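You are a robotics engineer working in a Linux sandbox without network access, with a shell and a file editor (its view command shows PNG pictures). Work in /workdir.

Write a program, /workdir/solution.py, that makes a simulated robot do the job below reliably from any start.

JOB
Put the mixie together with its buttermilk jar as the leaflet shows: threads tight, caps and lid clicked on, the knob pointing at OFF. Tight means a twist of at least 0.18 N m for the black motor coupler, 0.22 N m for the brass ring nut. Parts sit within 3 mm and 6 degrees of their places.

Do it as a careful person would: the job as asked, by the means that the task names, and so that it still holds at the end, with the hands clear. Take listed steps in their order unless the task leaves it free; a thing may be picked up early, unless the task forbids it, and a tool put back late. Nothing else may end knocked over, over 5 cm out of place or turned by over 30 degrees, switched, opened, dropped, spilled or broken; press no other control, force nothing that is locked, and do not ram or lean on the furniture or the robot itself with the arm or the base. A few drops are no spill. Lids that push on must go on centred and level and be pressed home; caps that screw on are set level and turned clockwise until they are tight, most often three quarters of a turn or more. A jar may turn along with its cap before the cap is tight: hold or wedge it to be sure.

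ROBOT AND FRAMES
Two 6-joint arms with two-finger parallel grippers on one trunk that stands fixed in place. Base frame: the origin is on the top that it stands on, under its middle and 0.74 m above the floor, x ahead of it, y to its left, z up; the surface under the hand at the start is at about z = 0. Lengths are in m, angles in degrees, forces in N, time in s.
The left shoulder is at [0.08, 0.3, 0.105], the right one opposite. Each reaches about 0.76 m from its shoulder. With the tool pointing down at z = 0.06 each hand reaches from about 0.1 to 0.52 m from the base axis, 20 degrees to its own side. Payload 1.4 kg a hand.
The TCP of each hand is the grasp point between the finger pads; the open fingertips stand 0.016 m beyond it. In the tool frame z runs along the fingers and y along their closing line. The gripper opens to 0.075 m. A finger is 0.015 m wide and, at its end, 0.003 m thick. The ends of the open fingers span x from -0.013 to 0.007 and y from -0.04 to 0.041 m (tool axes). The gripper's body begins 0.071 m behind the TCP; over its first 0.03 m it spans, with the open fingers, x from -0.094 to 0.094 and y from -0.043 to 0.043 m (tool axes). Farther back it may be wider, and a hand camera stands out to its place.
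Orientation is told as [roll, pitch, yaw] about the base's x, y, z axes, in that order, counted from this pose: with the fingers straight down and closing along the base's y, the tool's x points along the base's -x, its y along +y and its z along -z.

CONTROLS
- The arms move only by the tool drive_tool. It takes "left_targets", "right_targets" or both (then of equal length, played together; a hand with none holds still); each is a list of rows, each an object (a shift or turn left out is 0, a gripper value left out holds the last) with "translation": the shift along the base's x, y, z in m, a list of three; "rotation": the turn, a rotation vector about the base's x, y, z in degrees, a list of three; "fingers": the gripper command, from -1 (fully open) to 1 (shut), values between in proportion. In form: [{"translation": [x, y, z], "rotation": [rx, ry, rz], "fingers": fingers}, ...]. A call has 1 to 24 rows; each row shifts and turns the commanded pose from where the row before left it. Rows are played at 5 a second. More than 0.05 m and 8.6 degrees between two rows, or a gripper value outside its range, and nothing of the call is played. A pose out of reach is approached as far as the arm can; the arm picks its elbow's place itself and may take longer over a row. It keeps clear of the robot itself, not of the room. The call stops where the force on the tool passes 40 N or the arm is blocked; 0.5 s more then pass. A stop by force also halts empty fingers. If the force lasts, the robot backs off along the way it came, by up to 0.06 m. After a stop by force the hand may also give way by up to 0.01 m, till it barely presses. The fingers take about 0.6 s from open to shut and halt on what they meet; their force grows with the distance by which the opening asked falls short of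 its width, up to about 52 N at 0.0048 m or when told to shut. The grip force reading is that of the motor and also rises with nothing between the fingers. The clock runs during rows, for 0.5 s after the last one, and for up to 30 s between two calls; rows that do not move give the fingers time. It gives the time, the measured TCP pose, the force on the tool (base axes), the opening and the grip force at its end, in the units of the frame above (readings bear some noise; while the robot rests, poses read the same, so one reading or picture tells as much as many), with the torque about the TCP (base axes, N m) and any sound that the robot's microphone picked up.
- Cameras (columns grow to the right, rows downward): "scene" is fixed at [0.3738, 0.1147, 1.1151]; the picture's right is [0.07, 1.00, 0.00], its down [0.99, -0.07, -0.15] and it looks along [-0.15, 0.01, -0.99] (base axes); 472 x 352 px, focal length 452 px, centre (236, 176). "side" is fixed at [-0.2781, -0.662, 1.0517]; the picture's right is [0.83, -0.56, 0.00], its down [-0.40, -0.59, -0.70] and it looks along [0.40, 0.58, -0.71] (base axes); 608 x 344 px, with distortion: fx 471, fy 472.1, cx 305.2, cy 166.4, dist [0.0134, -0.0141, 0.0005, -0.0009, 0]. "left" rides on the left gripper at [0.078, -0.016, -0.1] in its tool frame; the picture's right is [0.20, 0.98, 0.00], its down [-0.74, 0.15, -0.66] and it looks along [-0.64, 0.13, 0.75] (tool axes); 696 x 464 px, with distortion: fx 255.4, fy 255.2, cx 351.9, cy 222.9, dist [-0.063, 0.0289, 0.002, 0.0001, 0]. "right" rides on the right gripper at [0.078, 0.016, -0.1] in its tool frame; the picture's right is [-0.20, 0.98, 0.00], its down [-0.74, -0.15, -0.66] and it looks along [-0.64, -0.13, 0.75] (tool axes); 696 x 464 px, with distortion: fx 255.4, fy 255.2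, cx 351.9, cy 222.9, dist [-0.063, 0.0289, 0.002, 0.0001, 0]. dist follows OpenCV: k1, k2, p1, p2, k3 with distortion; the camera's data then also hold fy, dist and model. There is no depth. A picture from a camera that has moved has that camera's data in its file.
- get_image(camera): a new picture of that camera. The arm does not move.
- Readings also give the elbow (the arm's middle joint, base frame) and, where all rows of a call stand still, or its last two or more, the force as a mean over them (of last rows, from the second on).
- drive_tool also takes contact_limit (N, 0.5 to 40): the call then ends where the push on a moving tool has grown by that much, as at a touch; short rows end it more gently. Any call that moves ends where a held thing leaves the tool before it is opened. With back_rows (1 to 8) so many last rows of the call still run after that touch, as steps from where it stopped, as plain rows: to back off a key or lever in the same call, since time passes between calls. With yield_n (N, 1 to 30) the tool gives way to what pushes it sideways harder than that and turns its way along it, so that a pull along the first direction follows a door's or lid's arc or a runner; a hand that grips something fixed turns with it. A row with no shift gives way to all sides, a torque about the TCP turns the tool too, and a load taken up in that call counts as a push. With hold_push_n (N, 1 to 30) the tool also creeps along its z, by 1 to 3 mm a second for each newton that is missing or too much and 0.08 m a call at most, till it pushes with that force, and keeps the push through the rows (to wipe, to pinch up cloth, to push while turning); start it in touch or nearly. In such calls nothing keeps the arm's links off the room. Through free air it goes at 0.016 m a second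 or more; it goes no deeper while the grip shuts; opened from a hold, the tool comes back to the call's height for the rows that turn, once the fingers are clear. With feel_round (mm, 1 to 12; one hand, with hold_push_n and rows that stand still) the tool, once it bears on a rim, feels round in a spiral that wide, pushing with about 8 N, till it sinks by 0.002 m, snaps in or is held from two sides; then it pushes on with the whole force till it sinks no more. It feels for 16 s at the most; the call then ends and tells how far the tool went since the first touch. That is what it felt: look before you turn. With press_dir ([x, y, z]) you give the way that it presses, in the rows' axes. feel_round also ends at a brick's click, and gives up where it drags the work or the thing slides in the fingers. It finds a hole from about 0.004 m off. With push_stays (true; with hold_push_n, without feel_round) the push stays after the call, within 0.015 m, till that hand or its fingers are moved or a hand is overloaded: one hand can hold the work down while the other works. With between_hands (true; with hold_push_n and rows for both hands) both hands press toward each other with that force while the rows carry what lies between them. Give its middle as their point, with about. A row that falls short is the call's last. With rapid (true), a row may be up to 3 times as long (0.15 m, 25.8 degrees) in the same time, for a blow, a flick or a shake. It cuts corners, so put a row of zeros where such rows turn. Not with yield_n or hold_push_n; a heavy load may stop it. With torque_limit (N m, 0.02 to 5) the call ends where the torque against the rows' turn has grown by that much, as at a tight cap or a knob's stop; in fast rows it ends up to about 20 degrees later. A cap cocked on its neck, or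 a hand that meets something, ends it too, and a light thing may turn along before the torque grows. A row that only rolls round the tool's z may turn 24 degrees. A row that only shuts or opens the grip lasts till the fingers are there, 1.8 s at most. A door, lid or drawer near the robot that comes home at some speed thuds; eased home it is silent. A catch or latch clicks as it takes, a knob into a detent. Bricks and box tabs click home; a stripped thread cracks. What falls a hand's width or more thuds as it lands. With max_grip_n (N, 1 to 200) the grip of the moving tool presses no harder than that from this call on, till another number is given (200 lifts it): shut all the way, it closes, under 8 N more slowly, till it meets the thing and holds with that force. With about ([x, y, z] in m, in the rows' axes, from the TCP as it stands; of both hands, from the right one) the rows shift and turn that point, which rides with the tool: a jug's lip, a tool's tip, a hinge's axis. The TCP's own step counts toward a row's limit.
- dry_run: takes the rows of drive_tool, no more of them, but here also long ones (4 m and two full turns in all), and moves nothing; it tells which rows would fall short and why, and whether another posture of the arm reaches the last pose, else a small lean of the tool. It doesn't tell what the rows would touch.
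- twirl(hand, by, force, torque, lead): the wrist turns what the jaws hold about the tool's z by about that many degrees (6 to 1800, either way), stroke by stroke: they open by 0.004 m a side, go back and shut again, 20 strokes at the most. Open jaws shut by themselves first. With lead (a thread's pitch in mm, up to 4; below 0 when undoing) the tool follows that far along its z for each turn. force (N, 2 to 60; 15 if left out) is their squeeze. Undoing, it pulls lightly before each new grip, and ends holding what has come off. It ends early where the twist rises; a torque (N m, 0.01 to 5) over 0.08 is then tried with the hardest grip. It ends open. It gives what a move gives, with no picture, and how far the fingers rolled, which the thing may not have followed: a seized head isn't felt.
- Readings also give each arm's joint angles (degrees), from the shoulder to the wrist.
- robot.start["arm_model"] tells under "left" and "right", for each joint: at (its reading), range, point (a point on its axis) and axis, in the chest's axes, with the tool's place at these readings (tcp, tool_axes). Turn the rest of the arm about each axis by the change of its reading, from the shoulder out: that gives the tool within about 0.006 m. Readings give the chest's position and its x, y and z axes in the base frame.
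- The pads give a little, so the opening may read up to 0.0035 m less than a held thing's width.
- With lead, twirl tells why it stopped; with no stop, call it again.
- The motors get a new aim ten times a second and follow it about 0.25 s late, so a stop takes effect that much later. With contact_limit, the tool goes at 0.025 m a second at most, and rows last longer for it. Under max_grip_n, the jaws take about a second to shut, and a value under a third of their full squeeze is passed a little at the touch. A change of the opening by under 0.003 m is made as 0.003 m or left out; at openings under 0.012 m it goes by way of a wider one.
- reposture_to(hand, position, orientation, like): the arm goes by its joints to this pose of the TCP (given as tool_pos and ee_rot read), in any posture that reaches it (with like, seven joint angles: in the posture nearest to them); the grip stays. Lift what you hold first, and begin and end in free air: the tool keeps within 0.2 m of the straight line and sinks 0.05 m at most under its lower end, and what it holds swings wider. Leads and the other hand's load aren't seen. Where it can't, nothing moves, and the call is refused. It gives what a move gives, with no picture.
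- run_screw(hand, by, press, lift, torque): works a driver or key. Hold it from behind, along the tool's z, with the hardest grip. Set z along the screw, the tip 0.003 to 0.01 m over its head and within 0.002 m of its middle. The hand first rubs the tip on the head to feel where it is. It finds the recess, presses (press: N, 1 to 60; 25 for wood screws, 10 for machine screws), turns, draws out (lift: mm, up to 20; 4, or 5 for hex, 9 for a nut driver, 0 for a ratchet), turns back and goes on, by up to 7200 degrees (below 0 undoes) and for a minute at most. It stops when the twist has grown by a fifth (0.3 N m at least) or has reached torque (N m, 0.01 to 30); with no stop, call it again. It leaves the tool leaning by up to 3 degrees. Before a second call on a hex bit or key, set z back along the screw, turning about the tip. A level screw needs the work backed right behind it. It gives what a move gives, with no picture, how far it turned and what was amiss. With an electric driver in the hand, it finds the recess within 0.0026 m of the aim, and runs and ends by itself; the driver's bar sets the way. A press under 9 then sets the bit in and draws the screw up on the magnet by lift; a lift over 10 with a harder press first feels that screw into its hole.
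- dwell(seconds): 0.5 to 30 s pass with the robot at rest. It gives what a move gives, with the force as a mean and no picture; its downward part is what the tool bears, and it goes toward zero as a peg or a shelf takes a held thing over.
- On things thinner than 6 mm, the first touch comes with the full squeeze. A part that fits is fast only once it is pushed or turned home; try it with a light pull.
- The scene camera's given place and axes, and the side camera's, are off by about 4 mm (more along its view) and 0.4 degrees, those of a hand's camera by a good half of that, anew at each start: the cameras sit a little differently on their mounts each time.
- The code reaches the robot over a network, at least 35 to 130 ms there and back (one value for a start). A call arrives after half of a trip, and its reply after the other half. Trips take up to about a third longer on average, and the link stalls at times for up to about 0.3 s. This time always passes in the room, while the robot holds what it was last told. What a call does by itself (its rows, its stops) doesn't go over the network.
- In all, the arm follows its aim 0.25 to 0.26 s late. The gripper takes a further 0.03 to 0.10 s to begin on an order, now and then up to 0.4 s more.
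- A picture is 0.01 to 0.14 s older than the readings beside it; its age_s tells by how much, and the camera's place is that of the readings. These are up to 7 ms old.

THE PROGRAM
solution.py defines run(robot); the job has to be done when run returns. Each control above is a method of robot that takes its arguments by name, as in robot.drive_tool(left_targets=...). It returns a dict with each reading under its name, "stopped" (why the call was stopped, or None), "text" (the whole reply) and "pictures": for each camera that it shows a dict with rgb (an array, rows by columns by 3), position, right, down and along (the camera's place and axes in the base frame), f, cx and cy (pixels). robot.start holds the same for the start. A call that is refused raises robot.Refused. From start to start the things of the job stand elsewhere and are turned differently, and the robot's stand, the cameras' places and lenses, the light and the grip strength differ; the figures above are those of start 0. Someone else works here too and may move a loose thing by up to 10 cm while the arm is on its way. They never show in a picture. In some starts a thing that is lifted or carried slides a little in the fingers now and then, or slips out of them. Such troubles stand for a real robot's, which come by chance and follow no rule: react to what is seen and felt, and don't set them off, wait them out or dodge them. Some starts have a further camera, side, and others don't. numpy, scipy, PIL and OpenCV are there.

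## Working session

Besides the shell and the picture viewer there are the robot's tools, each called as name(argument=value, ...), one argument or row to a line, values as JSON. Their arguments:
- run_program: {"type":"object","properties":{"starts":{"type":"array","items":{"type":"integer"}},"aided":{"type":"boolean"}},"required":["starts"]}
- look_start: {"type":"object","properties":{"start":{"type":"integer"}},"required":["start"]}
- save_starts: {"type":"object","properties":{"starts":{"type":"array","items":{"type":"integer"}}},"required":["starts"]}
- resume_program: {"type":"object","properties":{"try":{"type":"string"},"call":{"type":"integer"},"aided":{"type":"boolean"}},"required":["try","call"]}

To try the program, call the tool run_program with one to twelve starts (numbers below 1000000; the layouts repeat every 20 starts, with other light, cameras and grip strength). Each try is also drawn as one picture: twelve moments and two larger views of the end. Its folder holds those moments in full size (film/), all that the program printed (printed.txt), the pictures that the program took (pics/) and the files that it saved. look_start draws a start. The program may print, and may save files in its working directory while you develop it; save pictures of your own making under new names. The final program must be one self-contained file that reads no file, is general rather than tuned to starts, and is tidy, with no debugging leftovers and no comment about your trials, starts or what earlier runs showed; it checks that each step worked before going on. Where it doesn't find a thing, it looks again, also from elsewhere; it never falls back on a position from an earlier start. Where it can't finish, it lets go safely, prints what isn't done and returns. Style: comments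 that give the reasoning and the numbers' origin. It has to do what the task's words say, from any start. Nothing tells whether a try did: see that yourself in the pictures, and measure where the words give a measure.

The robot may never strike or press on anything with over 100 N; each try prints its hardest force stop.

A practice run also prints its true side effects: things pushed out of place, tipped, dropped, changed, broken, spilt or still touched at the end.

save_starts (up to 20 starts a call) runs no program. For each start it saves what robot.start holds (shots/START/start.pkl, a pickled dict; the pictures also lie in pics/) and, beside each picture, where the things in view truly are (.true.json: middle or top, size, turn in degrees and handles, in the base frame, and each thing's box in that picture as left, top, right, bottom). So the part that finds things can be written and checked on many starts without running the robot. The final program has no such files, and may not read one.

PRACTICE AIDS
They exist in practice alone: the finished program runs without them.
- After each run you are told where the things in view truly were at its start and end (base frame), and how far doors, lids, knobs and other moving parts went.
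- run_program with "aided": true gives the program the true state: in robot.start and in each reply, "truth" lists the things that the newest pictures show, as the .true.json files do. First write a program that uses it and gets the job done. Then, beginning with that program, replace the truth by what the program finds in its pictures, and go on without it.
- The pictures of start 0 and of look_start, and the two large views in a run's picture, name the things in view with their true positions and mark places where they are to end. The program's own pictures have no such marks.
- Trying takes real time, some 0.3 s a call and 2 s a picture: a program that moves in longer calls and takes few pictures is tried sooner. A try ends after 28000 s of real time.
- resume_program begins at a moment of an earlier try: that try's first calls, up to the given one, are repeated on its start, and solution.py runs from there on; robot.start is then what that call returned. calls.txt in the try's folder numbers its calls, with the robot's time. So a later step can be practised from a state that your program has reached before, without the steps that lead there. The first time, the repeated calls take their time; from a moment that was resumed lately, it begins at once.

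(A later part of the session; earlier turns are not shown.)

```bash
cd /workdir && cat src/p5_bench.py
```

```text
# ---------------------------------------------------------------- moving and looking

ROOM = 25 * MM  # kept free round a travelling arm; it trails and sags by up to 10 mm
# Height and its leeway: the motor stands on the table, two parts sit on pegs, the others on a tray's floor.
LEVELS = dict.fromkeys(SHAPES, (4 * MM, 3 * MM))
LEVELS.update(motor=(0, 0.3 * MM), seal=(9 * MM, 5 * MM), spacer=(9 * MM, 5 * MM))
# How well the outline of a part that is in its place agrees with a picture.
USUAL = dict.fromkeys(SHAPES, 0.8)
USUAL.update(jar=0.55, foot=0.62, motor=0.7, spindle=0.72, whipper=0.72, cap=0.72, lid=0.72)


def room_at(spot, posts):
    return (np.hypot(*(posts[:, :2] - spot[:2]).T) - posts[:, 3]).min()


class Missing(Failed):
    def __init__(self, name, why='is not where it was'):
        super().__init__(f'the {name} {why}')
        self.name = name


class Bench:
    """The robot and the things round it: safe moves, and looks that keep the belief right."""

    def __init__(self, robot):
        self.robot = robot
        self.belief = Belief()
        self.left, self.right = self.arms = [Arm(self.belief, robot.start, side) for side in ('left', 'right')]
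        self.parts, self.pictures, self.agreement, self.clicks = {}, [], {}, 0
        self.trust = dict.fromkeys(SHAPES, 0.0)  # quality of the best sighting at the place believed; 1 is usual

    def other(self, arm):
        return self.right if arm is self.left else self.left

    def listen(self, reply):
        """A catch snaps as it takes, and pops if it comes undone again."""
        heard = reply['text'].partition('heard:')[2].partition('\n')[0]
        self.clicks += heard.count('snap') + heard.count('click') - heard.count('pop')
        return reply

    @property
    def clicked(self):
        return self.clicks > 0

    # ---- looking

    def snap(self, arm):
        reply = self.listen(self.robot.get_image(camera=arm.side))
        return Picture(reply['pictures'][arm.side], arm.camera, arm.fingers)

    def solids(self):
        return list(self.parts.values()) + [body for arm in self.arms for body in [arm.hand] + arm.fingers]

    def look(self, arms, name, doubt=None):
        """Take pictures and correct the belief by the parts nearby.

        With `doubt`, the named part may have jumped by that much; that is believed only where it
        explains the pictures clearly better.
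        """
        self.pictures = [self.snap(arm) for arm in arms]
        before = self.belief.snapshot()
        best = self.refit(name).get(name, 1) + 0.07, self.agreement, self.belief.snapshot()
        for scale in () if doubt is None else (1, 2.5):
            if scale == 1 or best[0] < 0.8 * USUAL[name]:
                self.belief.restore(before)
                self.parts[name].loosen(scale * doubt)
                if self.refit(name).get(name, 0) > best[0]:
                    best = self.agreement[name], self.agreement, self.belief.snapshot()
                    dbg('JUMP', name, scale)
        self.agreement = best[1]
        self.belief.restore(best[2])

    def refit(self, first):
        near = [part for name, part in sorted(self.parts.items(), key=lambda item: item[0] != first)
                if min(np.linalg.norm(part.pose().p - p.camera.pose().p) for p in self.pictures) < 0.38]
        self.agreement = self.belief.fit(self.pictures, near, self.solids())
        return self.agreement

    def seek_turn(self, name):
        """Try a part at every turn in the last pictures; on a round one, only small marks show which is right."""
        part, marks = self.parts[name], copy.copy(self.parts[name])
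        part.shapes, marks.shapes = part.shapes[:1], part.shapes[1:]
        tint, points = DEEP_RED if name == 'motor' else DARK, HANDLE if name == 'jar' else MARKS[name][1]
        if name == 'jar':  # the nut also sets it level
            part.loosen(spread(0.5, [1, 1, 0]))
            self.refit(name)
        up = part.local.R[:, 2]
        scores = dict.fromkeys(np.arange(-180, 180, 0.75), 0.0)  # about two pixels apart
        for angle, picture in itertools.product(scores, self.pictures):
            marks.local = part.local @ Pose(turn(Z, angle))
            like, seen = colour_at(picture, tint, marks.pose()(points * MM)[None], self.solids())
            for o in self.belief.outlines(picture, [marks], self.solids() + [marks]) if like.sum() > 1 else ():
                scores[angle] += (o.agreement() * like.sum() / seen.sum() - 0.15) * len(o.uv)
        # Up to ten edge points may agree by chance.
        angle = max(scores, key=lambda angle: scores[angle] - 10 * np.sqrt(abs(angle) / 180))
        dbg('TURN', angle, round(scores[angle]))
        part.shapes, part.local = part.shapes + marks.shapes, part.local @ Pose(turn(Z, angle))
        self.belief.P[part.index, part.index][3:, 3:] += np.outer(up, up) * np.radians(0.7) ** 2
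        self.refit(name)

    def loose(self):
        return [name for name, part in self.parts.items() if part.parent is None]

    def scan(self, picture, names, within=np.inf):
        """Seek these parts by their looks alone, no farther than `within` from their last places."""
        camera = picture.camera
        solids = [solid for solid in self.solids() if solid.name not in names]
        found = []
        for name in names:
            level, leeway = LEVELS[name]
            for agreement, pose in sightings(picture, name, level, solids):
                J = camera.jacobian(pose.p)[2]
                off = (pose.p[2] - level) ** 2 / (leeway ** 2 + J @ self.belief.P @ J + (4 * MM) ** 2)
                if name not in self.parts or apart(pose.p, self.parts[name].pose().p) < within:
                    found.append((agreement / USUAL[name] - 0.03 * off, name, camera.pose().inv() @ pose))
        seen = []
        for quality, name, relative in sorted(found, key=lambda f: -f[0]):
            # A peg or a corner of the motor can look like a part: the better sighting keeps a name or a place.
            pose = camera.pose() @ relative
            rivals = [n for n in self.loose()
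                      if n != name and room_at(pose.p, self.posts_of(n)) < 0.6 * size_of(name)[0]]
            if name in seen or quality < max([0.72] + [self.trust[n] for n in rivals]):
                continue
            dbg('sight', name, round(quality, 2), pose.p * 1e3, round(heading(pose.R[:, 0])), rivals)
            if not self.recognise(name, camera, pose):
                if quality < self.trust[name]:
                    continue
                self.adopt(name, camera, relative)
            self.trust.update(dict.fromkeys(rivals, 0.0), **{name: max(quality, self.trust[name])})
            seen.append(name)
        return seen

    def recognise(self, name, camera, pose):
        """Take in a sighting if the arm's errors explain it; they don't if the part has been moved."""
        part = self.parts.get(name)
        if part is None or part.parent is not None:
            return False
        H = (part.jacobian(pose.p) - camera.jacobian(pose.p))[:3]
        sight = pose.p - camera.pose().p
        noise = (2 * MM) ** 2 * np.eye(3) + 0.04 ** 2 * np.outer(sight, sight)
        miss = pose.p - part.pose().p
        if miss @ np.linalg.solve(H @ self.belief.P @ H.T + noise, miss) > 20:
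            return False
        self.belief.update(H, miss, noise)
        return True

    def adopt(self, name, camera, relative):
        """Start afresh with a part that stands upright where this camera sees it."""
        dbg('adopt', name)
        if name not in self.parts:
            self.parts[name] = Body(self.belief, name, SHAPES[name], None, Pose(), spread(0, 0))
        part, sight = self.parts[name], np.r_[relative.p, 0, 0, 0]
        part.reset(camera, relative, spread(1.5, 5))
        self.belief.P[part.index, part.index] += 0.05 ** 2 * np.outer(sight, sight)
        part.attach(None)
        level, leeway = LEVELS[name]
        upright = Pose(swing(part.local.R[:, 2], Z) @ part.local.R, [*part.local.p[:2], level])
        part.expect(upright, spread([999, 999, leeway / MM], [0.3, 0.3, 999]))

    # ---- free room

    def posts_of(self, name):
        """Upright cylinders (x, y, top, radius) that cover a part."""
        posts = np.array(POSTS[name]) * MM
        return np.c_[self.parts[name].pose()(posts[:, :3]), posts[:, 3]]

    def posts(self, ignore=()):
        """The same for the robot's trunk and shoulders and all that stands on the table."""
        own = [(0, 0, 2.0, 0.06)] + [(*arm.points[0][:2], 0.14, 0.055) for arm in self.arms]
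        return np.vstack(own + [self.posts_of(name) for name, part in self.parts.items()
                                if name not in ignore and part.parent not in self.arms])

    def clearance(self, arm, q, posts, others=None, table=True, **shape):
        """Free room round the arm for a batch of joint readings; `others` lists postures of the other arm."""
        c, r = arm.balls(q, **shape)
        side = np.hypot(c[..., :1] - posts[:, 0], c[..., 1:2] - posts[:, 1]) - posts[:, 3]
        over = c[..., 2:] - posts[:, 2]
        free = (np.hypot(np.maximum(side, 0), np.maximum(over, 0)) + np.minimum(np.maximum(side, over), 0)).min(-1)
        # The leaflet leans on the wall beyond the trays.
        free = np.minimum(free, 0.87 * (0.555 - c[..., 0]) + 0.49 * np.minimum(c[..., 2], 0.25))
        if table:
            free = np.minimum(free, c[..., 2])
        for posture in [self.other(arm).q] if others is None else others:
            oc, orad = self.other(arm).balls(posture)
            between = np.sqrt(np.maximum((c * c).sum(-1)[..., None] + (oc * oc).sum(-1) - 2 * c @ oc.T, 0)) - orad
            free = np.minimum(free, between.min(-1))
        return (free - r).min(-1)

    def minimise(self, cost, start, sd, count, rounds):
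        """Random search that narrows down round its best tries."""
        best = np.array([start])
        for k in range(rounds):
            tries = best[self.belief.random.integers(len(best), size=count)]
            if k < 2:
                tries = tries + self.belief.random.normal(size=tries.shape) * sd / (1 + k)
            else:
                a, b = (best[self.belief.random.integers(len(best), size=count)] for _ in range(2))
                tries = tries + 0.6 * (a - b) + self.belief.random.normal(size=tries.shape) * sd * 0.7 ** (k + 2)
            tries = np.concatenate([best, tries])
            best = tries[np.argsort(cost(tries))[:count // 8]]
        return best[0]

    def route(self, arm, goal):
        """Joint readings along a way to `goal` that keeps clear of everything."""
        posts = self.posts()
        ends = np.array([arm.q, goal])
        f = np.linspace(0, 1, 25)[:, None]
        blend = np.hstack([(1 - f) ** 3, 3 * f * (1 - f) ** 2, 3 * f * f * (1 - f), f ** 3])
        at_ends = self.clearance(arm, ends, posts) - 2 * MM
        tips = [arm.nominal(q).p for q in ends]

        def paths(vias):
            q = blend[:, [0, 3]] @ ends + blend[:, 1:3] @ vias
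            return np.clip(q, np.minimum(arm.limits[:, 0], arm.q), np.maximum(arm.limits[:, 1], arm.q))

        def lack(q):
            R, t = arm.links(q)[-1]
            tcp = R @ arm.tool0.p + t
            wanted = np.minimum(*(c + 0.3 * np.linalg.norm(tcp - p, axis=-1) for c, p in zip(at_ends, tips)))
            return np.maximum(np.minimum(wanted, ROOM) - self.clearance(arm, q, posts), 0)

        def cost(vias):
            q = paths(vias)
            return np.linalg.norm(np.diff(q, axis=1), axis=-1).sum(1) + 60 * lack(q).sum(1)

        vias = np.linspace(*ends, 4)[1:3]
        for width in (1, 1.6, 2.5):
            if lack(paths(vias)).max() > (0 if width == 1 else 4 * MM):
                vias = self.minimise(cost, vias, width * np.radians([10, 20, 20, 25, 8, 8]), 48, 7)
        if lack(paths(vias)).max() > 15 * MM:
            raise Failed(f'no clear way for the {arm.side} arm')
        return paths(vias)

    # ---- moving

    def play(self, arm, rows, **options):
        reply = self.listen(self.robot.drive_tool(**{arm.side + '_targets': rows}, **options))
        for each in self.arms:
            each.take(reply)
        return reply

    def drive(self, arm, readings, gap=None, still=2, step=30 * MM, **options):
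        """Command the tool through these poses, given as they would be read.

        Two still rows at the end let the soft joints settle to about 1 mm.
        """
        rows = []
        for pose in readings:
            d = pose.minus(arm.command)
            n = int(max(np.linalg.norm(d[:3]) / step, np.linalg.norm(d[3:]) / np.radians(8.4))) + 1
            rows += [{'translation': (d[:3] / n).tolist(), 'rotation': np.degrees(d[3:] / n).tolist()}] * n
            arm.command = pose
        rows += [{'translation': [0, 0, 0]}] * still
        if gap is not None:
            rows[0] = dict(rows[0], fingers=float(np.clip(1 - 2 * gap / FULL_GAP, -1, 1)))
            arm.shut = gap == 0
        for first in range(0, len(rows), 24):
            reply = self.play(arm, rows[first:first + 24], **options)
            if reply['stopped']:
                arm.command = arm.read
            if arm.held and arm.gap < max(0.4 * arm.held_gap, arm.held_gap - 8 * MM):
                self.lose(arm)
            if reply['stopped']:
                if 'torque_limit' not in options:
                    raise Failed(f'the {arm.side} arm was stopped: {reply["stopped"]}')
                break
        return reply

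    def lose(self, arm):
        part, arm.held = arm.held, None
        part.reset(None, Pose(None, part.pose().p * [1, 1, 0]), spread(0, 0))
        raise Missing(part.name, 'slipped out of the fingers')

    def slide(self, arm, targets, **options):
        """Straight moves through true tool poses."""
        return self.drive(arm, [arm.aim(target) for target in targets], **options)

    def hoist(self, arm, pose, rises, **options):
        """Move straight up or down through these heights over `pose`."""
        return self.slide(arm, [arm.model(arm.lean_to(pose.shifted(r * Z)))[0] for r in rises], **options)

    def headroom(self, arm, pose, least, **shape):
        """How far over `pose` the hand and its load are clear of the things round them."""
        rises, free = least + 0.01 * np.arange(10), np.full(10, -np.inf)
        with suppress(Failed):  # the arm's reach may end before that
            for k, rise in enumerate(rises):
                free[k] = self.clearance(arm, arm.lean_to(pose.shifted(rise * Z)), self.posts(), [], **shape)
                if free[k] > 0.8 * ROOM:
                    break
        return rises[np.argmax(free > min(free.max() - 4 * MM, 0.8 * ROOM))]

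    def rise(self, arm, least):
        start, way = arm.pose(), []
        with suppress(Failed):  # as far as the arm reaches
            for height in ladder(0, self.headroom(arm, start, least)):
                way.append(arm.model(arm.lean_to(start.shifted(height * Z)))[0])
        self.slide(arm, way)
        if way and arm.tip()[2] < way[-1](TIP)[2] - 16 * MM:
            self.slide(arm, [arm.pose()])
            raise Failed(f'the {arm.side} hand is caught')

    def park(self, arm):
        self.travel(arm, arm.lean_to(hand_at(np.array([0.25, arm.sign * 0.52, 0.2]), arm.sign * 50, 20)))

    def make_way(self, arm, q):
        """Park the other arm if it stands near the way to these joint readings, or to a place above them."""
        up = np.linalg.pinv(arm.twists(q)[:3]) @ Z
        ways = [np.linspace(arm.q, q + rise * up, 6)[2:] for rise in (0, 0.08)]
        if self.clearance(arm, np.vstack(ways), self.posts()[:1], table=False).min() < 1.4 * ROOM:
            self.park(self.other(arm))

    def travel(self, arm, q, gap=None):
        """Go to these joint readings, round whatever is in the way."""
        arm.trim = np.zeros(6)
        for _ in range(3):
            poses = [arm.read]
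            way = [arm.nominal(k) for k in self.route(arm, q)]
            for pose, following in zip(way[1:], way[2:]):
                d = following.minus(poses[-1])
                if np.linalg.norm(d[:3]) > 30 * MM or np.linalg.norm(d[3:]) > np.radians(8.4):
                    poses.append(pose)
            self.drive(arm, poses[1:] + way[-1:], gap)
            miss = arm.read.minus(arm.command)
            if np.linalg.norm(miss[:3]) < 12 * MM and np.linalg.norm(miss[3:]) < np.radians(4):
                # Friction and load account for up to 4 mm; more is from a row that fell short.
                arm.rest(max(0 if arm.held else 0.2, 1 - 4 * MM / max(np.linalg.norm(miss[:3]), MM)))
                dbg('rest', miss[:3] * 1e3)
                return
            arm.command = arm.read
        raise Failed(f'the {arm.side} arm does not get to where it is sent')

    def settle(self, arm, target, within, point=TIP, approach=None, hop=8 * MM):
        """In free air, work a point of the tool onto its place.

        Each try comes down from above, so that the joints' friction acts as it will on the way further down.
        """
        descent = [target.shifted(share * hop * Z) for share in (1, 0.62, 0.31, 0)]
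        for way in [approach or descent] + [descent] * 4:
            self.slide(arm, way, step=15 * MM)
            shift = target(point) - arm.pose()(point)
            twist = target.minus(arm.pose())[3:]
            dbg('settle', shift * 1e3, np.degrees(twist))
            if np.linalg.norm(shift + arm.trim[:3]) > 14 * MM:
                raise Failed(f'something is in the {arm.side} hand\'s way')
            good = np.linalg.norm(shift * [1, 1, 0.6]) < within and np.linalg.norm(twist) < np.radians(1)
            arm.trim += (0.3 if good else 0.85) * np.r_[shift - np.cross(twist, target.R @ point), twist]
            if good:
                break

    def viewpoint(self, arm, target, eye, others=None):
        """Joint readings that put the camera near `eye` with `target` in view beside the fingers."""
        posts = self.posts()
        camera = arm.tool0 @ arm.mount

        def cost(q):
            R, t = arm.links(q)[-1]
            p = R @ camera.p + t
            seen = unit(np.einsum('ki,kij->kj', target - p, R @ camera.R))
            across, down = np.arctan2(seen[:, :2], seen[:, 2:]).T
            lack = np.maximum(ROOM + 8 * MM - self.clearance(arm, q, posts, others), 0)
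            return (((p - eye) ** 2).sum(1) / 0.025 ** 2 + (across / 0.4) ** 4 + ((down + 0.46) / 0.06) ** 2
                    + lack / MM + 300 * np.maximum(arm.beyond(q) + 0.03, 0) + 0.3 * ((q - arm.q) ** 2).sum(1))

        return self.minimise(cost, arm.q, np.radians([30, 30, 30, 40, 30, 60]), 320, 22)
```

```bash
cd /workdir && cat src/p6_handling.py src/p2_parts.py
```

```text
# ---------------------------------------------------------------- the leaflet

class Step:
    """One picture of the leaflet. Lengths are given in mm, as measured on the parts.

    fit: 'loose' drops into place, 'thread' is screwed, 'tight' is pushed on, 'snap' also clicks.
    base, seat: the part that this one is centred on, and its place in that part's frame.
    entry: how far over its seat it first meets its guide; rest: where it stops if merely set down;
    clear: from where up it is free of everything.
    width, depth: the size between the pads, and how far over the part's bottom the fingers end.
    squeeze: grip force in N. leans: the range of tool leans that leaves the hand room.
    repeat: the turn after which the part looks the same again (0: any).
    span: the gap at which both fingertips stand on the part's top, to press it.
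    """

    def __init__(self, fit, base, seat, entry, rest, clear, width, depth, squeeze, leans=(8, 36), repeat=0, span=5):
        self.fit, self.base, self.squeeze, self.leans, self.repeat = fit, base, squeeze, leans, repeat
        self.seat = (np.array(seat) if np.ndim(seat) else seat * Z) * MM
        self.entry, self.rest, self.clear, self.width, self.depth = np.array([entry, rest, clear, width, depth]) * MM
        self.span = span * MM
        self.push = {'loose': 12, 'thread': 4}.get(fit, 24)  # N at the most; beyond that the pads slide down the part


STEPS = {
    'shield': Step('loose', 'motor', 100, 17, 0, 17, 37.8, 1.5, 20),
    'coupler': Step('thread', 'motor', 108, 9, 4, 9, 32, 6, 25),
    'spindle': Step('loose', 'motor', 119, 8, 0, 8, 8, 24, 30),
    'foot': Step('loose', 'motor', 100, 54, 0, 94, 28.4, 47, 50, repeat=120),
    'seal': Step('tight', 'foot', 43, 22, 20, 52, 51.8, 0, 40),
    'jar': Step('loose', 'foot', 48.7, 15.3, 0, 46, 3, 48, 50, repeat=360),
    'nut': Step('thread', 'foot', 52, 13, 6, 65, 43.6, 4, 25, (16, 20)),
    'spacer': Step('loose', 'spindle', 46.5, 29.5, 0, 52, 20, 1.5, 20, (18, 30)),
    'whipper': Step('loose', 'spindle', 54.5, 21.5, 0, 44, 17.6, 5, 25, (18, 32)),
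    'cap': Step('snap', 'spindle', 66.5, 9.5, 2, 32, 22, 3, 45, (20, 40)),
    'lid': Step('snap', 'jar', 62, 6, 2, 6, 36, 17, 50, (20, 40), span=24.5),
    'stopper': Step('snap', 'lid', 19.5, 8, 2, 8, 31.8, 9.5, 45, (20, 40)),
    'knob': Step('snap', 'motor', (KNOB_X, 0, PANEL_Z), 10, 2.5, 10, 36, 4, 45, repeat=360),
}
JAR_SLOPE = 9.5  # degrees by which the jar's wall widens upward
TRAY_LEAN = 38  # beyond this lean the hand's camera would come down on a tray's rim
SIDES = (0, 0, 60, -60, 0, 95, -95, 30)  # from which side each new try at a step prefers to take the part
SURE = 0.88  # nineteen in twenty true sightings are better than this
SLIP = spread([2.5, 0.2, 2.5], [0.5, 5, 0.5])  # between the pads a part can slide and swivel
NUDGE = spread([1.5, 1.5, 3], 2.5)  # a part that is let go may sink and settle


def tool_yaw(pose):
    return wrap(heading(pose.R[:, 1]) - 90)


def grips(name, yaw, lean):
    """Tool poses in the part's frame. The jar is too wide for the fingers and is taken by its wall."""
    # A leaning fingertip dips by its 6 mm half width.
    grip = hand_at(Z * (STEPS[name].depth + (1 + 6 * np.sin(np.radians(lean))) * MM), yaw, lean)
    if name != 'jar':
        return [grip]
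    ahead, aside = turn(Z, yaw)[:, :2].T
    return [grip.turned(turn(ahead, -s * JAR_SLOPE), grip(TIP)).shifted(s * 55.5 * MM * aside) for s in (1, -1)]


# ---------------------------------------------------------------- finding, taking and setting down

class Handling(Bench):
    def __init__(self, robot):
        super().__init__(robot)
        self.homes, self.attempt = {}, 0

    def outlooks(self, everywhere):
        """Postures from which the hands' cameras overlook the table, 30 mm over the highest loose thing."""
        views = [(0.38, 0.42, 0), (0.23, 0.44, 0), (0.25, 0.27, -45), (0.37, 0.16, 0), (0.24, 0.1, 0)]
        if everywhere:
            views += [(0.2, 0.15, -100), (0.22, 0.46, 100), (0.42, 0.3, -70), (0.42, 0.3, 70), (0.3, 0.3, 0)]
        for arm in self.arms:
            for x, y, yaw in views:
                yield arm, arm.lean_to(hand_at(np.array([x, arm.sign * y, 0.15]), arm.sign * yaw, 0))

    def look_from(self, arm, q, names):
        self.make_way(arm, q)
        self.travel(arm, q, None if arm.held else FULL_GAP)
        self.pictures, self.agreement = [self.snap(arm)], {}
        self.scan(self.pictures[0], names)
        self.refit('motor')

    def survey(self):
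        for arm in self.arms:
            self.hoist(arm, arm.pose(), [0.15 - arm.tip()[2]])
        for arm, q in self.outlooks(False):
            self.look_from(arm, q, list(SHAPES))
        for name in SHAPES:
            if self.trust[name] < SURE:
                self.find(name)
        self.homes = {name: self.parts[name].pose().p for name in STEPS}

    def find(self, name):
        """Seek a part that is not where it was: in the last pictures, then from elsewhere."""
        dbg('FIND', name)
        last = self.parts[name].pose().p if name in self.parts else np.zeros(3)
        views = [(arm, arm.q) for arm in self.arms if apart(arm.tip(), last) < 0.2]
        views += sorted(self.outlooks(True), key=lambda v: apart(v[0].nominal(v[1]).p, last) + bool(v[0].held))
        self.trust[name] = 0.0
        for arm, q in views:
            if self.trust[name] < SURE + 0.03 * self.attempt and self.clearance(arm, q, self.posts(), []) > ROOM / 2:
                self.look_from(arm, q, [name])
        if not self.trust[name]:
            raise Missing(name, 'is nowhere to be seen')

    def watch(self, arms, name, doubt=None):
        """Look, follow up the things that were moved, and give up the present move if it depends on one."""
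        self.look(arms, name, doubt)
        needed = [name, 'motor']
        strays = {n: self.parts[n].pose().p for n in self.loose()
                  if self.agreement.get(n, 1) < (0.55 if n in needed else 0.3) * USUAL[n]}
        unseen = list(strays)
        self.trust.update({n: 0.0 if n in strays else max(self.trust[n], self.agreement.get(n, 0) / USUAL[n])
                           for n in self.loose()})
        for picture in self.pictures:
            found = self.scan(picture, unseen, 0.14)
            unseen = [n for n in unseen if n not in found]
        if len(unseen) < len(strays):
            self.refit(name)
        for n in needed:
            if n in strays and apart(strays[n], self.parts[n].pose().p) > 5 * MM:
                raise Failed(f'the {n} was moved')
        for n in needed[:1 + (apart(arms[0].tip(), self.parts['motor'].pose().p) < 0.03)]:
            if self.agreement.get(n, 1) < 0.3 * USUAL[n]:
                raise Missing(n)

    def plan(self, arm, name, pose, goals, leans, cramped, push=0):
        """Cost and pose of the easiest grip on the part at `pose` that also reaches `goals(grip)`.

        Where the first goal is `cramped`, the hand's room is checked there as well.
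        """
        mounted = pose.p[2] > 0.09
        posts = self.posts(self.parts if mounted else [name])
        gap = STEPS[name].width + 12 * MM
        best, found = np.inf, None
        liked = SIDES[self.attempt]
        for lean in range(leans[0], min(leans[1], 90 if mounted else TRAY_LEAN) + 1, 2):
            for off in sorted(range(-105, 106, 15), key=abs):
                for grip in grips(name, arm.bearing(pose.p) + off - heading(pose.R[:, 0]), lean):
                    ends = goals(grip)
                    askew = wrap(tool_yaw(ends[0]) - arm.bearing(ends[0].p))
                    cost = lean / 4 + ((off - liked) / 60) ** 2 + (askew / 30) ** 2
                    qs = []
                    for target in ends + [(pose @ grip).shifted((0.012 if mounted else 0.03) * Z), pose @ grip]:
                        qs.append(arm.reach(target) if cost < best else None)
                        # Near full stretch, a few millimetres more take many degrees of the elbow.
                        if qs[-1] is None or arm.beyond(qs[-1]) > -np.radians(2) or qs[-1][ELBOW] < np.radians(35):
                            break
                    else:
                        free = self.clearance(arm, np.array(qs[-2:] + qs[:cramped]), posts, [], table=False, gap=gap)
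                        cost += np.maximum(15 - free / MM, 0).sum() / 3 + 0.4 * max(push - arm.strength(qs[0]), 0)
                        if free.min() > 2 * MM and cost < best:
                            best, found = cost, grip
        return best, found

    def opening(self, name):
        """The gap that frees a part. Round the nut, the jar leaves the fingers next to no room."""
        mounted = self.parts[name].pose().p[2] > 0.035
        return STEPS[name].width + (16 if not mounted else 5 if name == 'nut' else 10) * MM

    def clamp(self, arm, name):
        step = STEPS[name]
        self.drive(arm, [], gap=0, still=4, max_grip_n=step.squeeze)
        if not max(step.width - 7 * MM, 0.7 * MM) < arm.gap < step.width + 3 * MM:
            self.drive(arm, [], gap=self.opening(name), still=4)
            raise Failed(f'the fingers do not close on the {name}')

    def take(self, arm, name, grip):
        step, part, gap = STEPS[name], self.parts[name], self.opening(name)
        dbg('grip', name, arm.side, round(tool_yaw(part.pose() @ grip)), round(angle_between(grip.R[:, 2], -Z)))
        top = size_of(name)[1] - step.depth
        hover = self.headroom(arm, part.pose() @ grip, top + 0.03, gap=gap)
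        self.make_way(arm, arm.lean_to(part.pose() @ grip))
        self.travel(arm, arm.lean_to((part.pose() @ grip).shifted(hover * Z)), gap)
        self.watch([arm], name, NUDGE)
        if part.parent is None and name not in self.agreement:
            raise Missing(name, 'is out of sight')
        self.hoist(arm, part.pose() @ grip, ladder(hover, top + 7 * MM, 20 * MM))
        self.watch([arm], name)
        self.settle(arm, (part.pose() @ grip).shifted(4 * MM * Z), 3 * MM)
        self.watch([arm], name)
        self.grasp(arm, name, grip)

    def grasp(self, arm, name, grip):
        part = self.parts[name]
        self.settle(arm, part.pose() @ grip, 0.8 * MM)
        self.clamp(arm, name)
        arm.held, arm.held_gap = part, arm.gap
        part.attach(arm)
        # The pads centre the part and stand it square between them.
        part.loosen(spread([0.4, 2, 0.3], [2, 0.7, 2]))
        if name != 'jar':
            up = part.local.R[:, 2]
            square = Pose(swing(up, up * [1, 0, 1]) @ part.local.R, part.local.p * [1, 0, 1])
            part.expect(square, spread([99, 0.3, 99], [0.5, 99, 5]))

    def lift(self, arm):
        self.rise(arm, 0.035)
        self.watch([arm], arm.held.name, SLIP)

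    def let_go(self, arm, name, onto):
        part, arm.held = self.parts[name], None
        part.attach(onto)
        part.loosen(spread([0.7, 0.7, 1], 1.5))
        self.slide(arm, [arm.pose()], gap=self.opening(name), still=4)

    def release(self, arm, name, onto):
        self.let_go(arm, name, onto)
        self.rise(arm, size_of(name)[1] - STEPS[name].depth + 0.02)

    def free_spots(self, name):
        """Places on the trays that other parts have left; those of the rings have pegs."""
        radius = size_of(name)[0]
        posts = np.vstack([self.posts([name])] + [(*self.homes[n], 0.015) for n in ('seal', 'spacer')])
        for home in self.homes.values():
            middle = np.mean([p for p in self.homes.values() if apart(p, home) < 0.25], 0)
            # A part's place is at least 35 mm from its tray's rim; a wider part is set farther in.
            spot = home + unit((middle - home) * [1, 1, 0]) * 1.5 * max(radius - 0.03, 0)
            if room_at(spot, posts) > radius + 0.012:
                yield spot

    def standing(self, arm, name, spot, grip, off=0):
        """The tool pose that stands a part on `spot`; one with a marked side is turned as it will be needed."""
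        spin = heading(self.parts['motor'].pose().R[:, 0])
        if STEPS[name].repeat != 360:
            spin = arm.bearing(spot) - tool_yaw(grip)
        return Pose(turn(Z, spin + off), spot) @ grip

    def set_down(self, arm, spots):
        """Stand the held part on the first of these places where the hand has room."""
        part = arm.held
        for spot, off in itertools.product(spots, (0, 25, -25, 50, -50)):
            q = arm.reach(self.standing(arm, part.name, spot, part.local.inv(), off))
            if q is not None and self.clearance(arm, q, self.posts(), [], table=False, gap=arm.gap + 0.012) > 0:
                break
        else:
            raise Failed(f'there is no room to set the {part.name} down')
        self.make_way(arm, q)
        self.travel(arm, arm.lean_to(arm.model(q)[0].shifted(0.035 * Z)))
        self.look([arm], part.name, SLIP)
        # The last 5 mm only load the soft joints, by about 3 N.
        self.hoist(arm, self.standing(arm, part.name, spot, part.local.inv(), off), ladder(0.03, -0.005, 6 * MM))
        self.release(arm, part.name, None)
        self.watch([arm], part.name, NUDGE)


# ---------------------------------------------------------------- the parts
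# All sizes are in mm, measured from hand-camera pictures. A part's frame lies on its axis, at its
# lowest point; with all frames turned alike the mixie looks as in the leaflet.

def ring_of(radius, height, count=12, phase=0.0):
    a = np.radians(phase + np.arange(count) * 360.0 / count)
    return np.c_[radius * np.cos(a), radius * np.sin(a), np.full(count, height)]


def box(x, y, z):
    return Convex(np.array([[a, b, c] for a in x for b in y for c in z]) * MM)


def thrice(pairs):
    return np.vstack([np.array(pairs, float) @ turn(Z, a).T for a in (0, 120, 240)])


def rod(radius, a, b):
    a, b = np.array(a, float), np.array(b, float)
    length = np.linalg.norm(b - a)
    shape = Lathe([(0, 0, '-'), (radius, 0, '-s'), (radius, length, '-'), (0, length, '-')])
    return shape, Pose(swing(Z, b - a), a * MM)


def rounded_square(half, corner, height):
    return np.vstack([ring_of(corner, height, 16) + [x, y, 0]
                      for x in (half - corner, corner - half) for y in (half - corner, corner - half)])


KNOB_X = -113.0
PANEL_Z = 42.0
SHAPES = {
    'motor': [
        Lathe([(0, 90, '-'), (55.8, 90, '-'), (55.8, 100, 'cs'), (55.8, 112, 'o'), (54, 113.9, 'o'),
               (47.9, 113.9, 'o'), (46.8, 112, 'o'), (46.8, 100, 'c'), (4, 100, '-'), (4, 108, '-'),
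               (3, 108, '-'), (3, 117, '-'), (0, 117, '-')]),
        Lines(thrice([[(48, s * 6.5, 113.9), (53.5, s * 7.4, 113.9)] for s in (1, -1)])),
        Lines([[(-138, s * 41.5, 40.5), (-84, s * 41.5, 40.5)] for s in (1, -1)]),
        box((-141.5, -79), (-39.5, 39.5), (8, 40.5)),
        Convex(np.vstack([rounded_square(82, 50, 6), rounded_square(82, 50, 26),
                          rounded_square(71, 46, 88), rounded_square(63, 42, 99.3)]) * MM),
        (Lathe([(0, 0, '-'), (2.8, 0, '-s'), (2.8, 9, 'o'), (1.8, 10, 'o'), (0, 10, '-')]),
         Pose(None, np.array([KNOB_X, 0, PANEL_Z]) * MM))],
    'shield': [Lathe([(4, 0, '-'), (18.8, 0.3, 'os'), (18.8, 7.3, 'o'), (18, 8, 'o'), (4, 8, 'c')])],
    'coupler': [Lathe([(3.1, 0, '-'), (15.8, 0, 'os'), (15.9, 19, 'c'), (11.3, 19, '-'), (10.3, 17.9, 'c'),
                       (10.3, 10.5, '-'), (3.1, 10.5, '-')])],
    'spindle': [Lathe([(0, 0, '-'), (9.7, 0.4, 'os'), (9.7, 9.3, '-'), (16.1, 9.3, 'os'), (16.1, 15, 'o'),
                       (4, 15, '-s'), (4, 68, '-'), (3, 68, '-s'), (3, 75, 'o'), (2, 76, 'o'), (0, 76, '-')])],
    'foot': [
        Lathe([(42, 0, '-'), (45.5, 0, 'os'), (45.5, 38, '-'), (49.9, 38, 'os'), (49.9, 47, 'c'),
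               (45.9, 47, 'c'), (45.9, 43, '-'), (13, 43, '-'), (14.2, 54, '-s'), (14.2, 63.7, 'o'),
               (12, 65, '-'), (9.1, 65, 'c'), (4.2, 65, 'c'), (4.2, 40, '-'), (42, 40, '-')]),
        Lines(thrice([[(54.8, s * 5, 11), end] for s in (1, -1)
                      for end in ((46.5, s * 5, 11), (54.8, s * 5, 1.5), (54.8, 0, 11))]))],
    'seal': [Lathe([(14.4, 0, '-'), (25.8, 0, 'os'), (26.1, 4.3, 'o'), (25.4, 5, 'o'), (14.4, 5, 'c')])],
    'jar': [
        Lathe([(14.8, 2.5, 'o'), (46, 0, '-'), (50.1, 2, 'os'), (58, 64.5, '-'), (60, 66, 'f'), (59, 67.7, 'f'),
               (56.5, 67.6, 'c'), (45, 4.3, '-'), (15.2, 4.3, 'o')]),
        rod(6.6, (0, -59, 48.7), (0, -78, 48.7)), rod(6.6, (0, -93.3, 12), (0, -93.3, 36))],
    'nut': [Lathe([(14.3, 0.5, 'o'), (21.9, 0.4, 'os'), (22, 10, 'o'), (21.3, 11, 'o'), (14.3, 11, 'c')])],
    'spacer': [Lathe([(4.3, 0, '-'), (9.9, 0.2, 'os'), (10, 7, 'c'), (9, 8, 'o'), (4.3, 8, 'o')])],
    'whipper': [Lathe([(4.1, 0, '-'), (27, 2.2, 'o'), (27.1, 2.7, 'o'), (8.8, 3.1, '-s'), (8.8, 11.2, 'o'),
                       (8.3, 12, 'o'), (4.1, 12, 'c')])],
    'cap': [Lathe([(0, 0, '-'), (10.9, 1, 'os'), (11.2, 9.5, 'os'), (9.4, 15.2, 'c'), (0, 17, '-')])],
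    'lid': [Lathe([(50, 0, '-'), (55, 0, '-'), (55, 6.2, '-'), (62, 6.2, 'os'), (62.1, 10.1, 'o'),
                   (18, 15, '-s'), (18, 25, 'o'), (16.3, 27, 'o'), (11.2, 27, 'c'), (10, 12, '-')])],
    'stopper': [Lathe([(0, 0, '-'), (9.5, 0.5, 'os'), (9.5, 7.5, '-'), (15.7, 7.5, 'os'), (15.8, 17.8, 'os'),
                       (13, 21, 'c'), (0, 21, '-')])],
    'knob': [Lathe([(0, 0, '-'), (18.2, 0.3, 'os'), (18.1, 15.3, 'os'), (15.9, 17.9, 'o'), (0, 18, '-')]),
             Lines([[(1.5, s * 3.5, 18.1), (12, s * 0.8, 18.1)] for s in (1, -1)])],
}


def size_of(name):
    """Radius and height in m."""
    return SHAPES[name][0].rz.max(0)


# Upright cylinders (x, y, top, radius) that cover each part.
POSTS = {name: [(0, 0, *size_of(name)[::-1] / MM)] for name in SHAPES}
POSTS.update(
    motor=[(0, 0, 40, 82), (0, 0, 65, 78), (0, 0, 100, 74), (0, 0, 117, 56), (KNOB_X, 0, 35, 48)]
    + [(x, y, 100, 49) for x in (-28, 28) for y in (-28, 28)],
    jar=[(0, 0, 68, 60), (0, -72, 56, 12), (0, -92, 56, 12)], foot=[(0, 0, 47, 52), (0, 0, 65, 15)],
    spindle=[(0, 0, 15, 16), (0, 0, 76, 5)], lid=[(0, 0, 13, 62), (0, 0, 27, 17)])

# A finger in its own frame: tool axes, with the pad at y = 0 and the back toward +y. It is a beak:
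# nearly straight on the camera's side, with a wing that sweeps out toward -x.
FINGER_EDGES = np.array([[(-7.5, -0.4, 11.4), (-42.1, 1.7, -26.1)], [(-3, 0, 15), (5, 0, 14.9)],
                         [(6.5, 3.8, 9.1), (6.5, 7.5, -11.9)], [(6.7, 10.1, -18.5), (6.6, 22.9, -48.7)]])
FINGER_SECTIONS = [(15, -4.5, 6, 2.7), (-15, -32, 7, 8.2), (-48, -65, 8, 22.6), (-72, -94, 8, 23)]  # z, x, x, y
TIP = np.array([0.7, 0, 15.0]) * MM  # the middle between the fingertips, in the tool frame
HEEL = np.array([4.0, 0, 15.8]) * MM  # their corner that touches first when the tool leans outward


def finger_shapes(side):
    slices = [np.array([(x, side * y, z) for x in (back, front) for y in (0, thick)]) * MM
              for z, back, front, thick in FINGER_SECTIONS]
    return [Lines(FINGER_EDGES * [1, side, 1])] + [Convex(np.vstack(s)) for s in zip(slices, slices[1:])]


HAND = [box((-94, 6), (-44, 44), (-92, -62)), box((-76, -12), (-32, 32), (-200, -90))]
```

```bash
cd /workdir && cat dev/ov.py; cat dev/jy.py; cat dev/e7.py; cat dev/build.sh; cat dev/sv.py; cat dev/at; ls runs | tail -40
```

```text
"""ov.py RUN n[,n..] [name] [half_mm] [mode]: crops of saved looks, raw + overlay after refit. mode: r raw only, p prior only"""
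import sys,glob; sys.path.insert(0,'/workdir/dev')
import sol; from sol import *
def looks(run):
    f=open(sorted(glob.glob(f'/workdir/runs/{run}*'))[0]+'/looks.pkl','rb')
    while True:
        try: yield pickle.load(f)
        except EOFError: return
def restore(e,fresh=True):
    b=loads(e['pre']); pics=[]
    for side,d in e['pics']:
        d=dict(d); d['rgb']=cv2.imdecode(np.frombuffer(d['rgb'],np.uint8),1); a=getattr(b,side); pics.append(Picture(d,a.camera,a.fingers))
    if fresh: refresh(b)
    return b,pics
def crop(b,p,centre,half,bodies,size=400):
    cam=p.camera.pose(); q=cam.inv()(centre); uv=p.project(q); h=half*p.focal[0]/max(q[2],.03); k=size/2/h
    up=p.project(cam.inv()(centre+.002*Z))-uv; a=np.arctan2(up[0],-up[1]); Rm=k*np.array([[np.cos(a),np.sin(a)],[-np.sin(a),np.cos(a)]])
    M=np.c_[Rm,size/2-Rm@uv]; im=cv2.warpAffine(p.rgb,M,(size,size),flags=cv2.INTER_CUBIC)
    im=(255*np.clip(im/max(np.percentile(im,99.5),1),0,1)**.7).astype(np.uint8); o=im.copy()
    for t in b.belief.outlines(p,bodies+p.fingers,b.solids()) if bodies else []:
        d,w=t.measure(2)
        for x,ok in zip(t.uv@Rm.T+M[:,2],(w>.5)&(np.abs(d)<1)): cv2.circle(o,tuple((x*8).astype(int).tolist()),8,(0,255,0) if ok else (255,0,255),-1,cv2.LINE_AA,3)
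    return im,o
def sheet(t,cols=4):
    t=t+[np.zeros_like(t[0])]*(-len(t)%cols if len(t)>cols else 0)
    cv2.imwrite('/workdir/pics/o.png',np.vstack([np.hstack(t[i:i+cols]) for i in range(0,len(t),cols)])[...,::-1])
if __name__=='__main__':
    a=sys.argv+['']*4; ns=[int(x) for x in a[2].split(',')]; tiles=[]
    for e in looks(a[1]):
        if e['n'] in ns:
            b,pics=restore(e); bodies=[b.parts[n] for n in e['names']]; name=a[3] or e['names'][0]
            if 'p' not in a[5]: r=b.belief.fit(pics,bodies,b.solids()); print(e['n'],{k:round(v,2) for k,v in r.items()},show(b,name))
            for p in pics:
                if 'L' in a[5] and p is not pics[0] or 'R' in a[5] and p is not pics[-1]: continue
                c=crop(b,p,b.parts[name].pose()(Z*b.parts[name].shapes[0][0].rz[:,1].max()*(.9 if name=='motor' else .5)),float(a[4] or 40)*MM,bodies,350); tiles+=c[:1] if 'r' in a[5] else c[1:] if 'o' in a[5] else c
    sheet(tiles)
import sys,glob,re
for d in sorted(sum((glob.glob(f'runs/{r}*') for r in sys.argv[1:]),[])):
    cur=None; o=[]
    for l in open(d+'/calls.log'):
        m=re.search(r'CHECKPOINT (\w+)',l)
        if m: cur=m[1]
        m=re.search(r'(?:SURVEY|look (\d+) .*\|) jar .*? yaw (\S+) .*TRUE .* yaw (\S+)',l)
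        if m:
            s=f'{float(m[2]):.0f}/{float(m[3]):.0f}'
            if not o or abs(float(m[2])-a)>4 or abs(float(m[3])-b)>4: o.append(f'{m[1] or "S"}:{s}'); a,b=float(m[2]),float(m[3])
    print(d[5:],' '.join(o))
def main(robot):
    b=begin(robot,Job)
    try:
        if not STATE:
            b.survey()
            for n in b.parts: dbg('SURVEY',show(b,n))
        for n in list(STEPS)[list(STEPS).index(getattr(b,'now','shield')):]:
            b.now=n; b.complete(n)
        print('DONE'); checkpoint(b,'end')
    except Failed as e: print('GAVE UP',e)
    b.retire()
#!/bin/bash
# usage: build.sh exp.py [state.bin]
cd /workdir; LC_ALL=C; cat src/p*.py dev/harness.py > dev/sol.py
(cat dev/sol.py $1; if [ -n "$2" ]; then echo "STATE='$(base64 -w0 $2)'"; else echo "STATE=None"; fi) > solution.py
python3 -c "import solution"
"""sv.py RUNS: quality of true and false sightings in the survey pictures"""
import sys; sys.path.insert(0,'/workdir/dev')
from ov import *
from multiprocessing import Pool
def job(run):
    T={n:0 for n in SHAPES}; F={n:(0,'') for n in SHAPES}
    es=list(itertools.islice(looks(run),10)); truth=es[-1]['truth']
    for e in es:
        b,ps=restore(e); p=ps[0]; so=[s for s in b.solids() if s.name not in SHAPES]
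        for n in SHAPES:
            for a,q in sightings(p,n,LEVELS[n][0],so):
                a/=USUAL[n]; t=e['truth'].get(n,truth[n])
                if apart(q.p,true_pose(t).p)<.033: T[n]=max(T[n],a)
                elif a>F[n][0]:
                    k=min(truth,key=lambda k:apart(true_pose(truth[k]).p,q.p)); F[n]=(a,k if apart(true_pose(truth[k]).p,q.p)<.05 else str((q.p[:2]*1e3).round()))
    return T,F
runs=sorted(sum((glob.glob(f'/workdir/runs/{r}*') for r in sys.argv[1:]),[])); runs=[r.split('/')[-1] for r in runs]
R=Pool(2).map(job,runs)
for n in SHAPES:
    t=sorted(r[0][n] for r in R); f=sorted((r[1][n] for r in R),reverse=True)
    print(n,'true',' '.join(f'{x:.2f}' for x in t[:3]+[t[len(t)//2]]),'false',' '.join(f'{a:.2f}@{w}' for a,w in f[:3]))
#!/bin/bash
# at RUN PATTERN before after [width] [occurrence]
f=$(ls -d /workdir/runs/$1* | head -1)/calls.log
n=$(grep -n "$2" $f | sed -n "${6:-1}p" | cut -d: -f1)
sed -n "$((n-$3)),$((n+$4))p" $f | grep -v '^#  relook\|^[0-9]* image' | sed -E 's/^#  //; s/ +/ /g; s/\[ /[/g; s/\. / /g; s/\.\]/]/g; s/ \]/]/g; s/ drive / /; s/ t[0-9.]+ / /; s/ [0-9.]+s / /; s/ (left|right)_mean force: \[[^]]*\]( \|)?//g' | cut -c1-${5:-200}
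027_start113
027_start114
027_start117
028_start108
029_start120
029_start121
029_start124
029_start125
029_start126
029_start127
029_start128
029_start133
029_start135
029_start136
029_start138
029_start139
030_start133
030_start135
030_start142
030_start143
030_start145
030_start148
030_start149
030_start150
030_start151
030_start152
030_start154
030_start157
031_start200
031_start201
031_start202
031_start203
031_start204
031_start205
031_start206
031_start207
031_start208
031_start209
031_start210
031_start211
```

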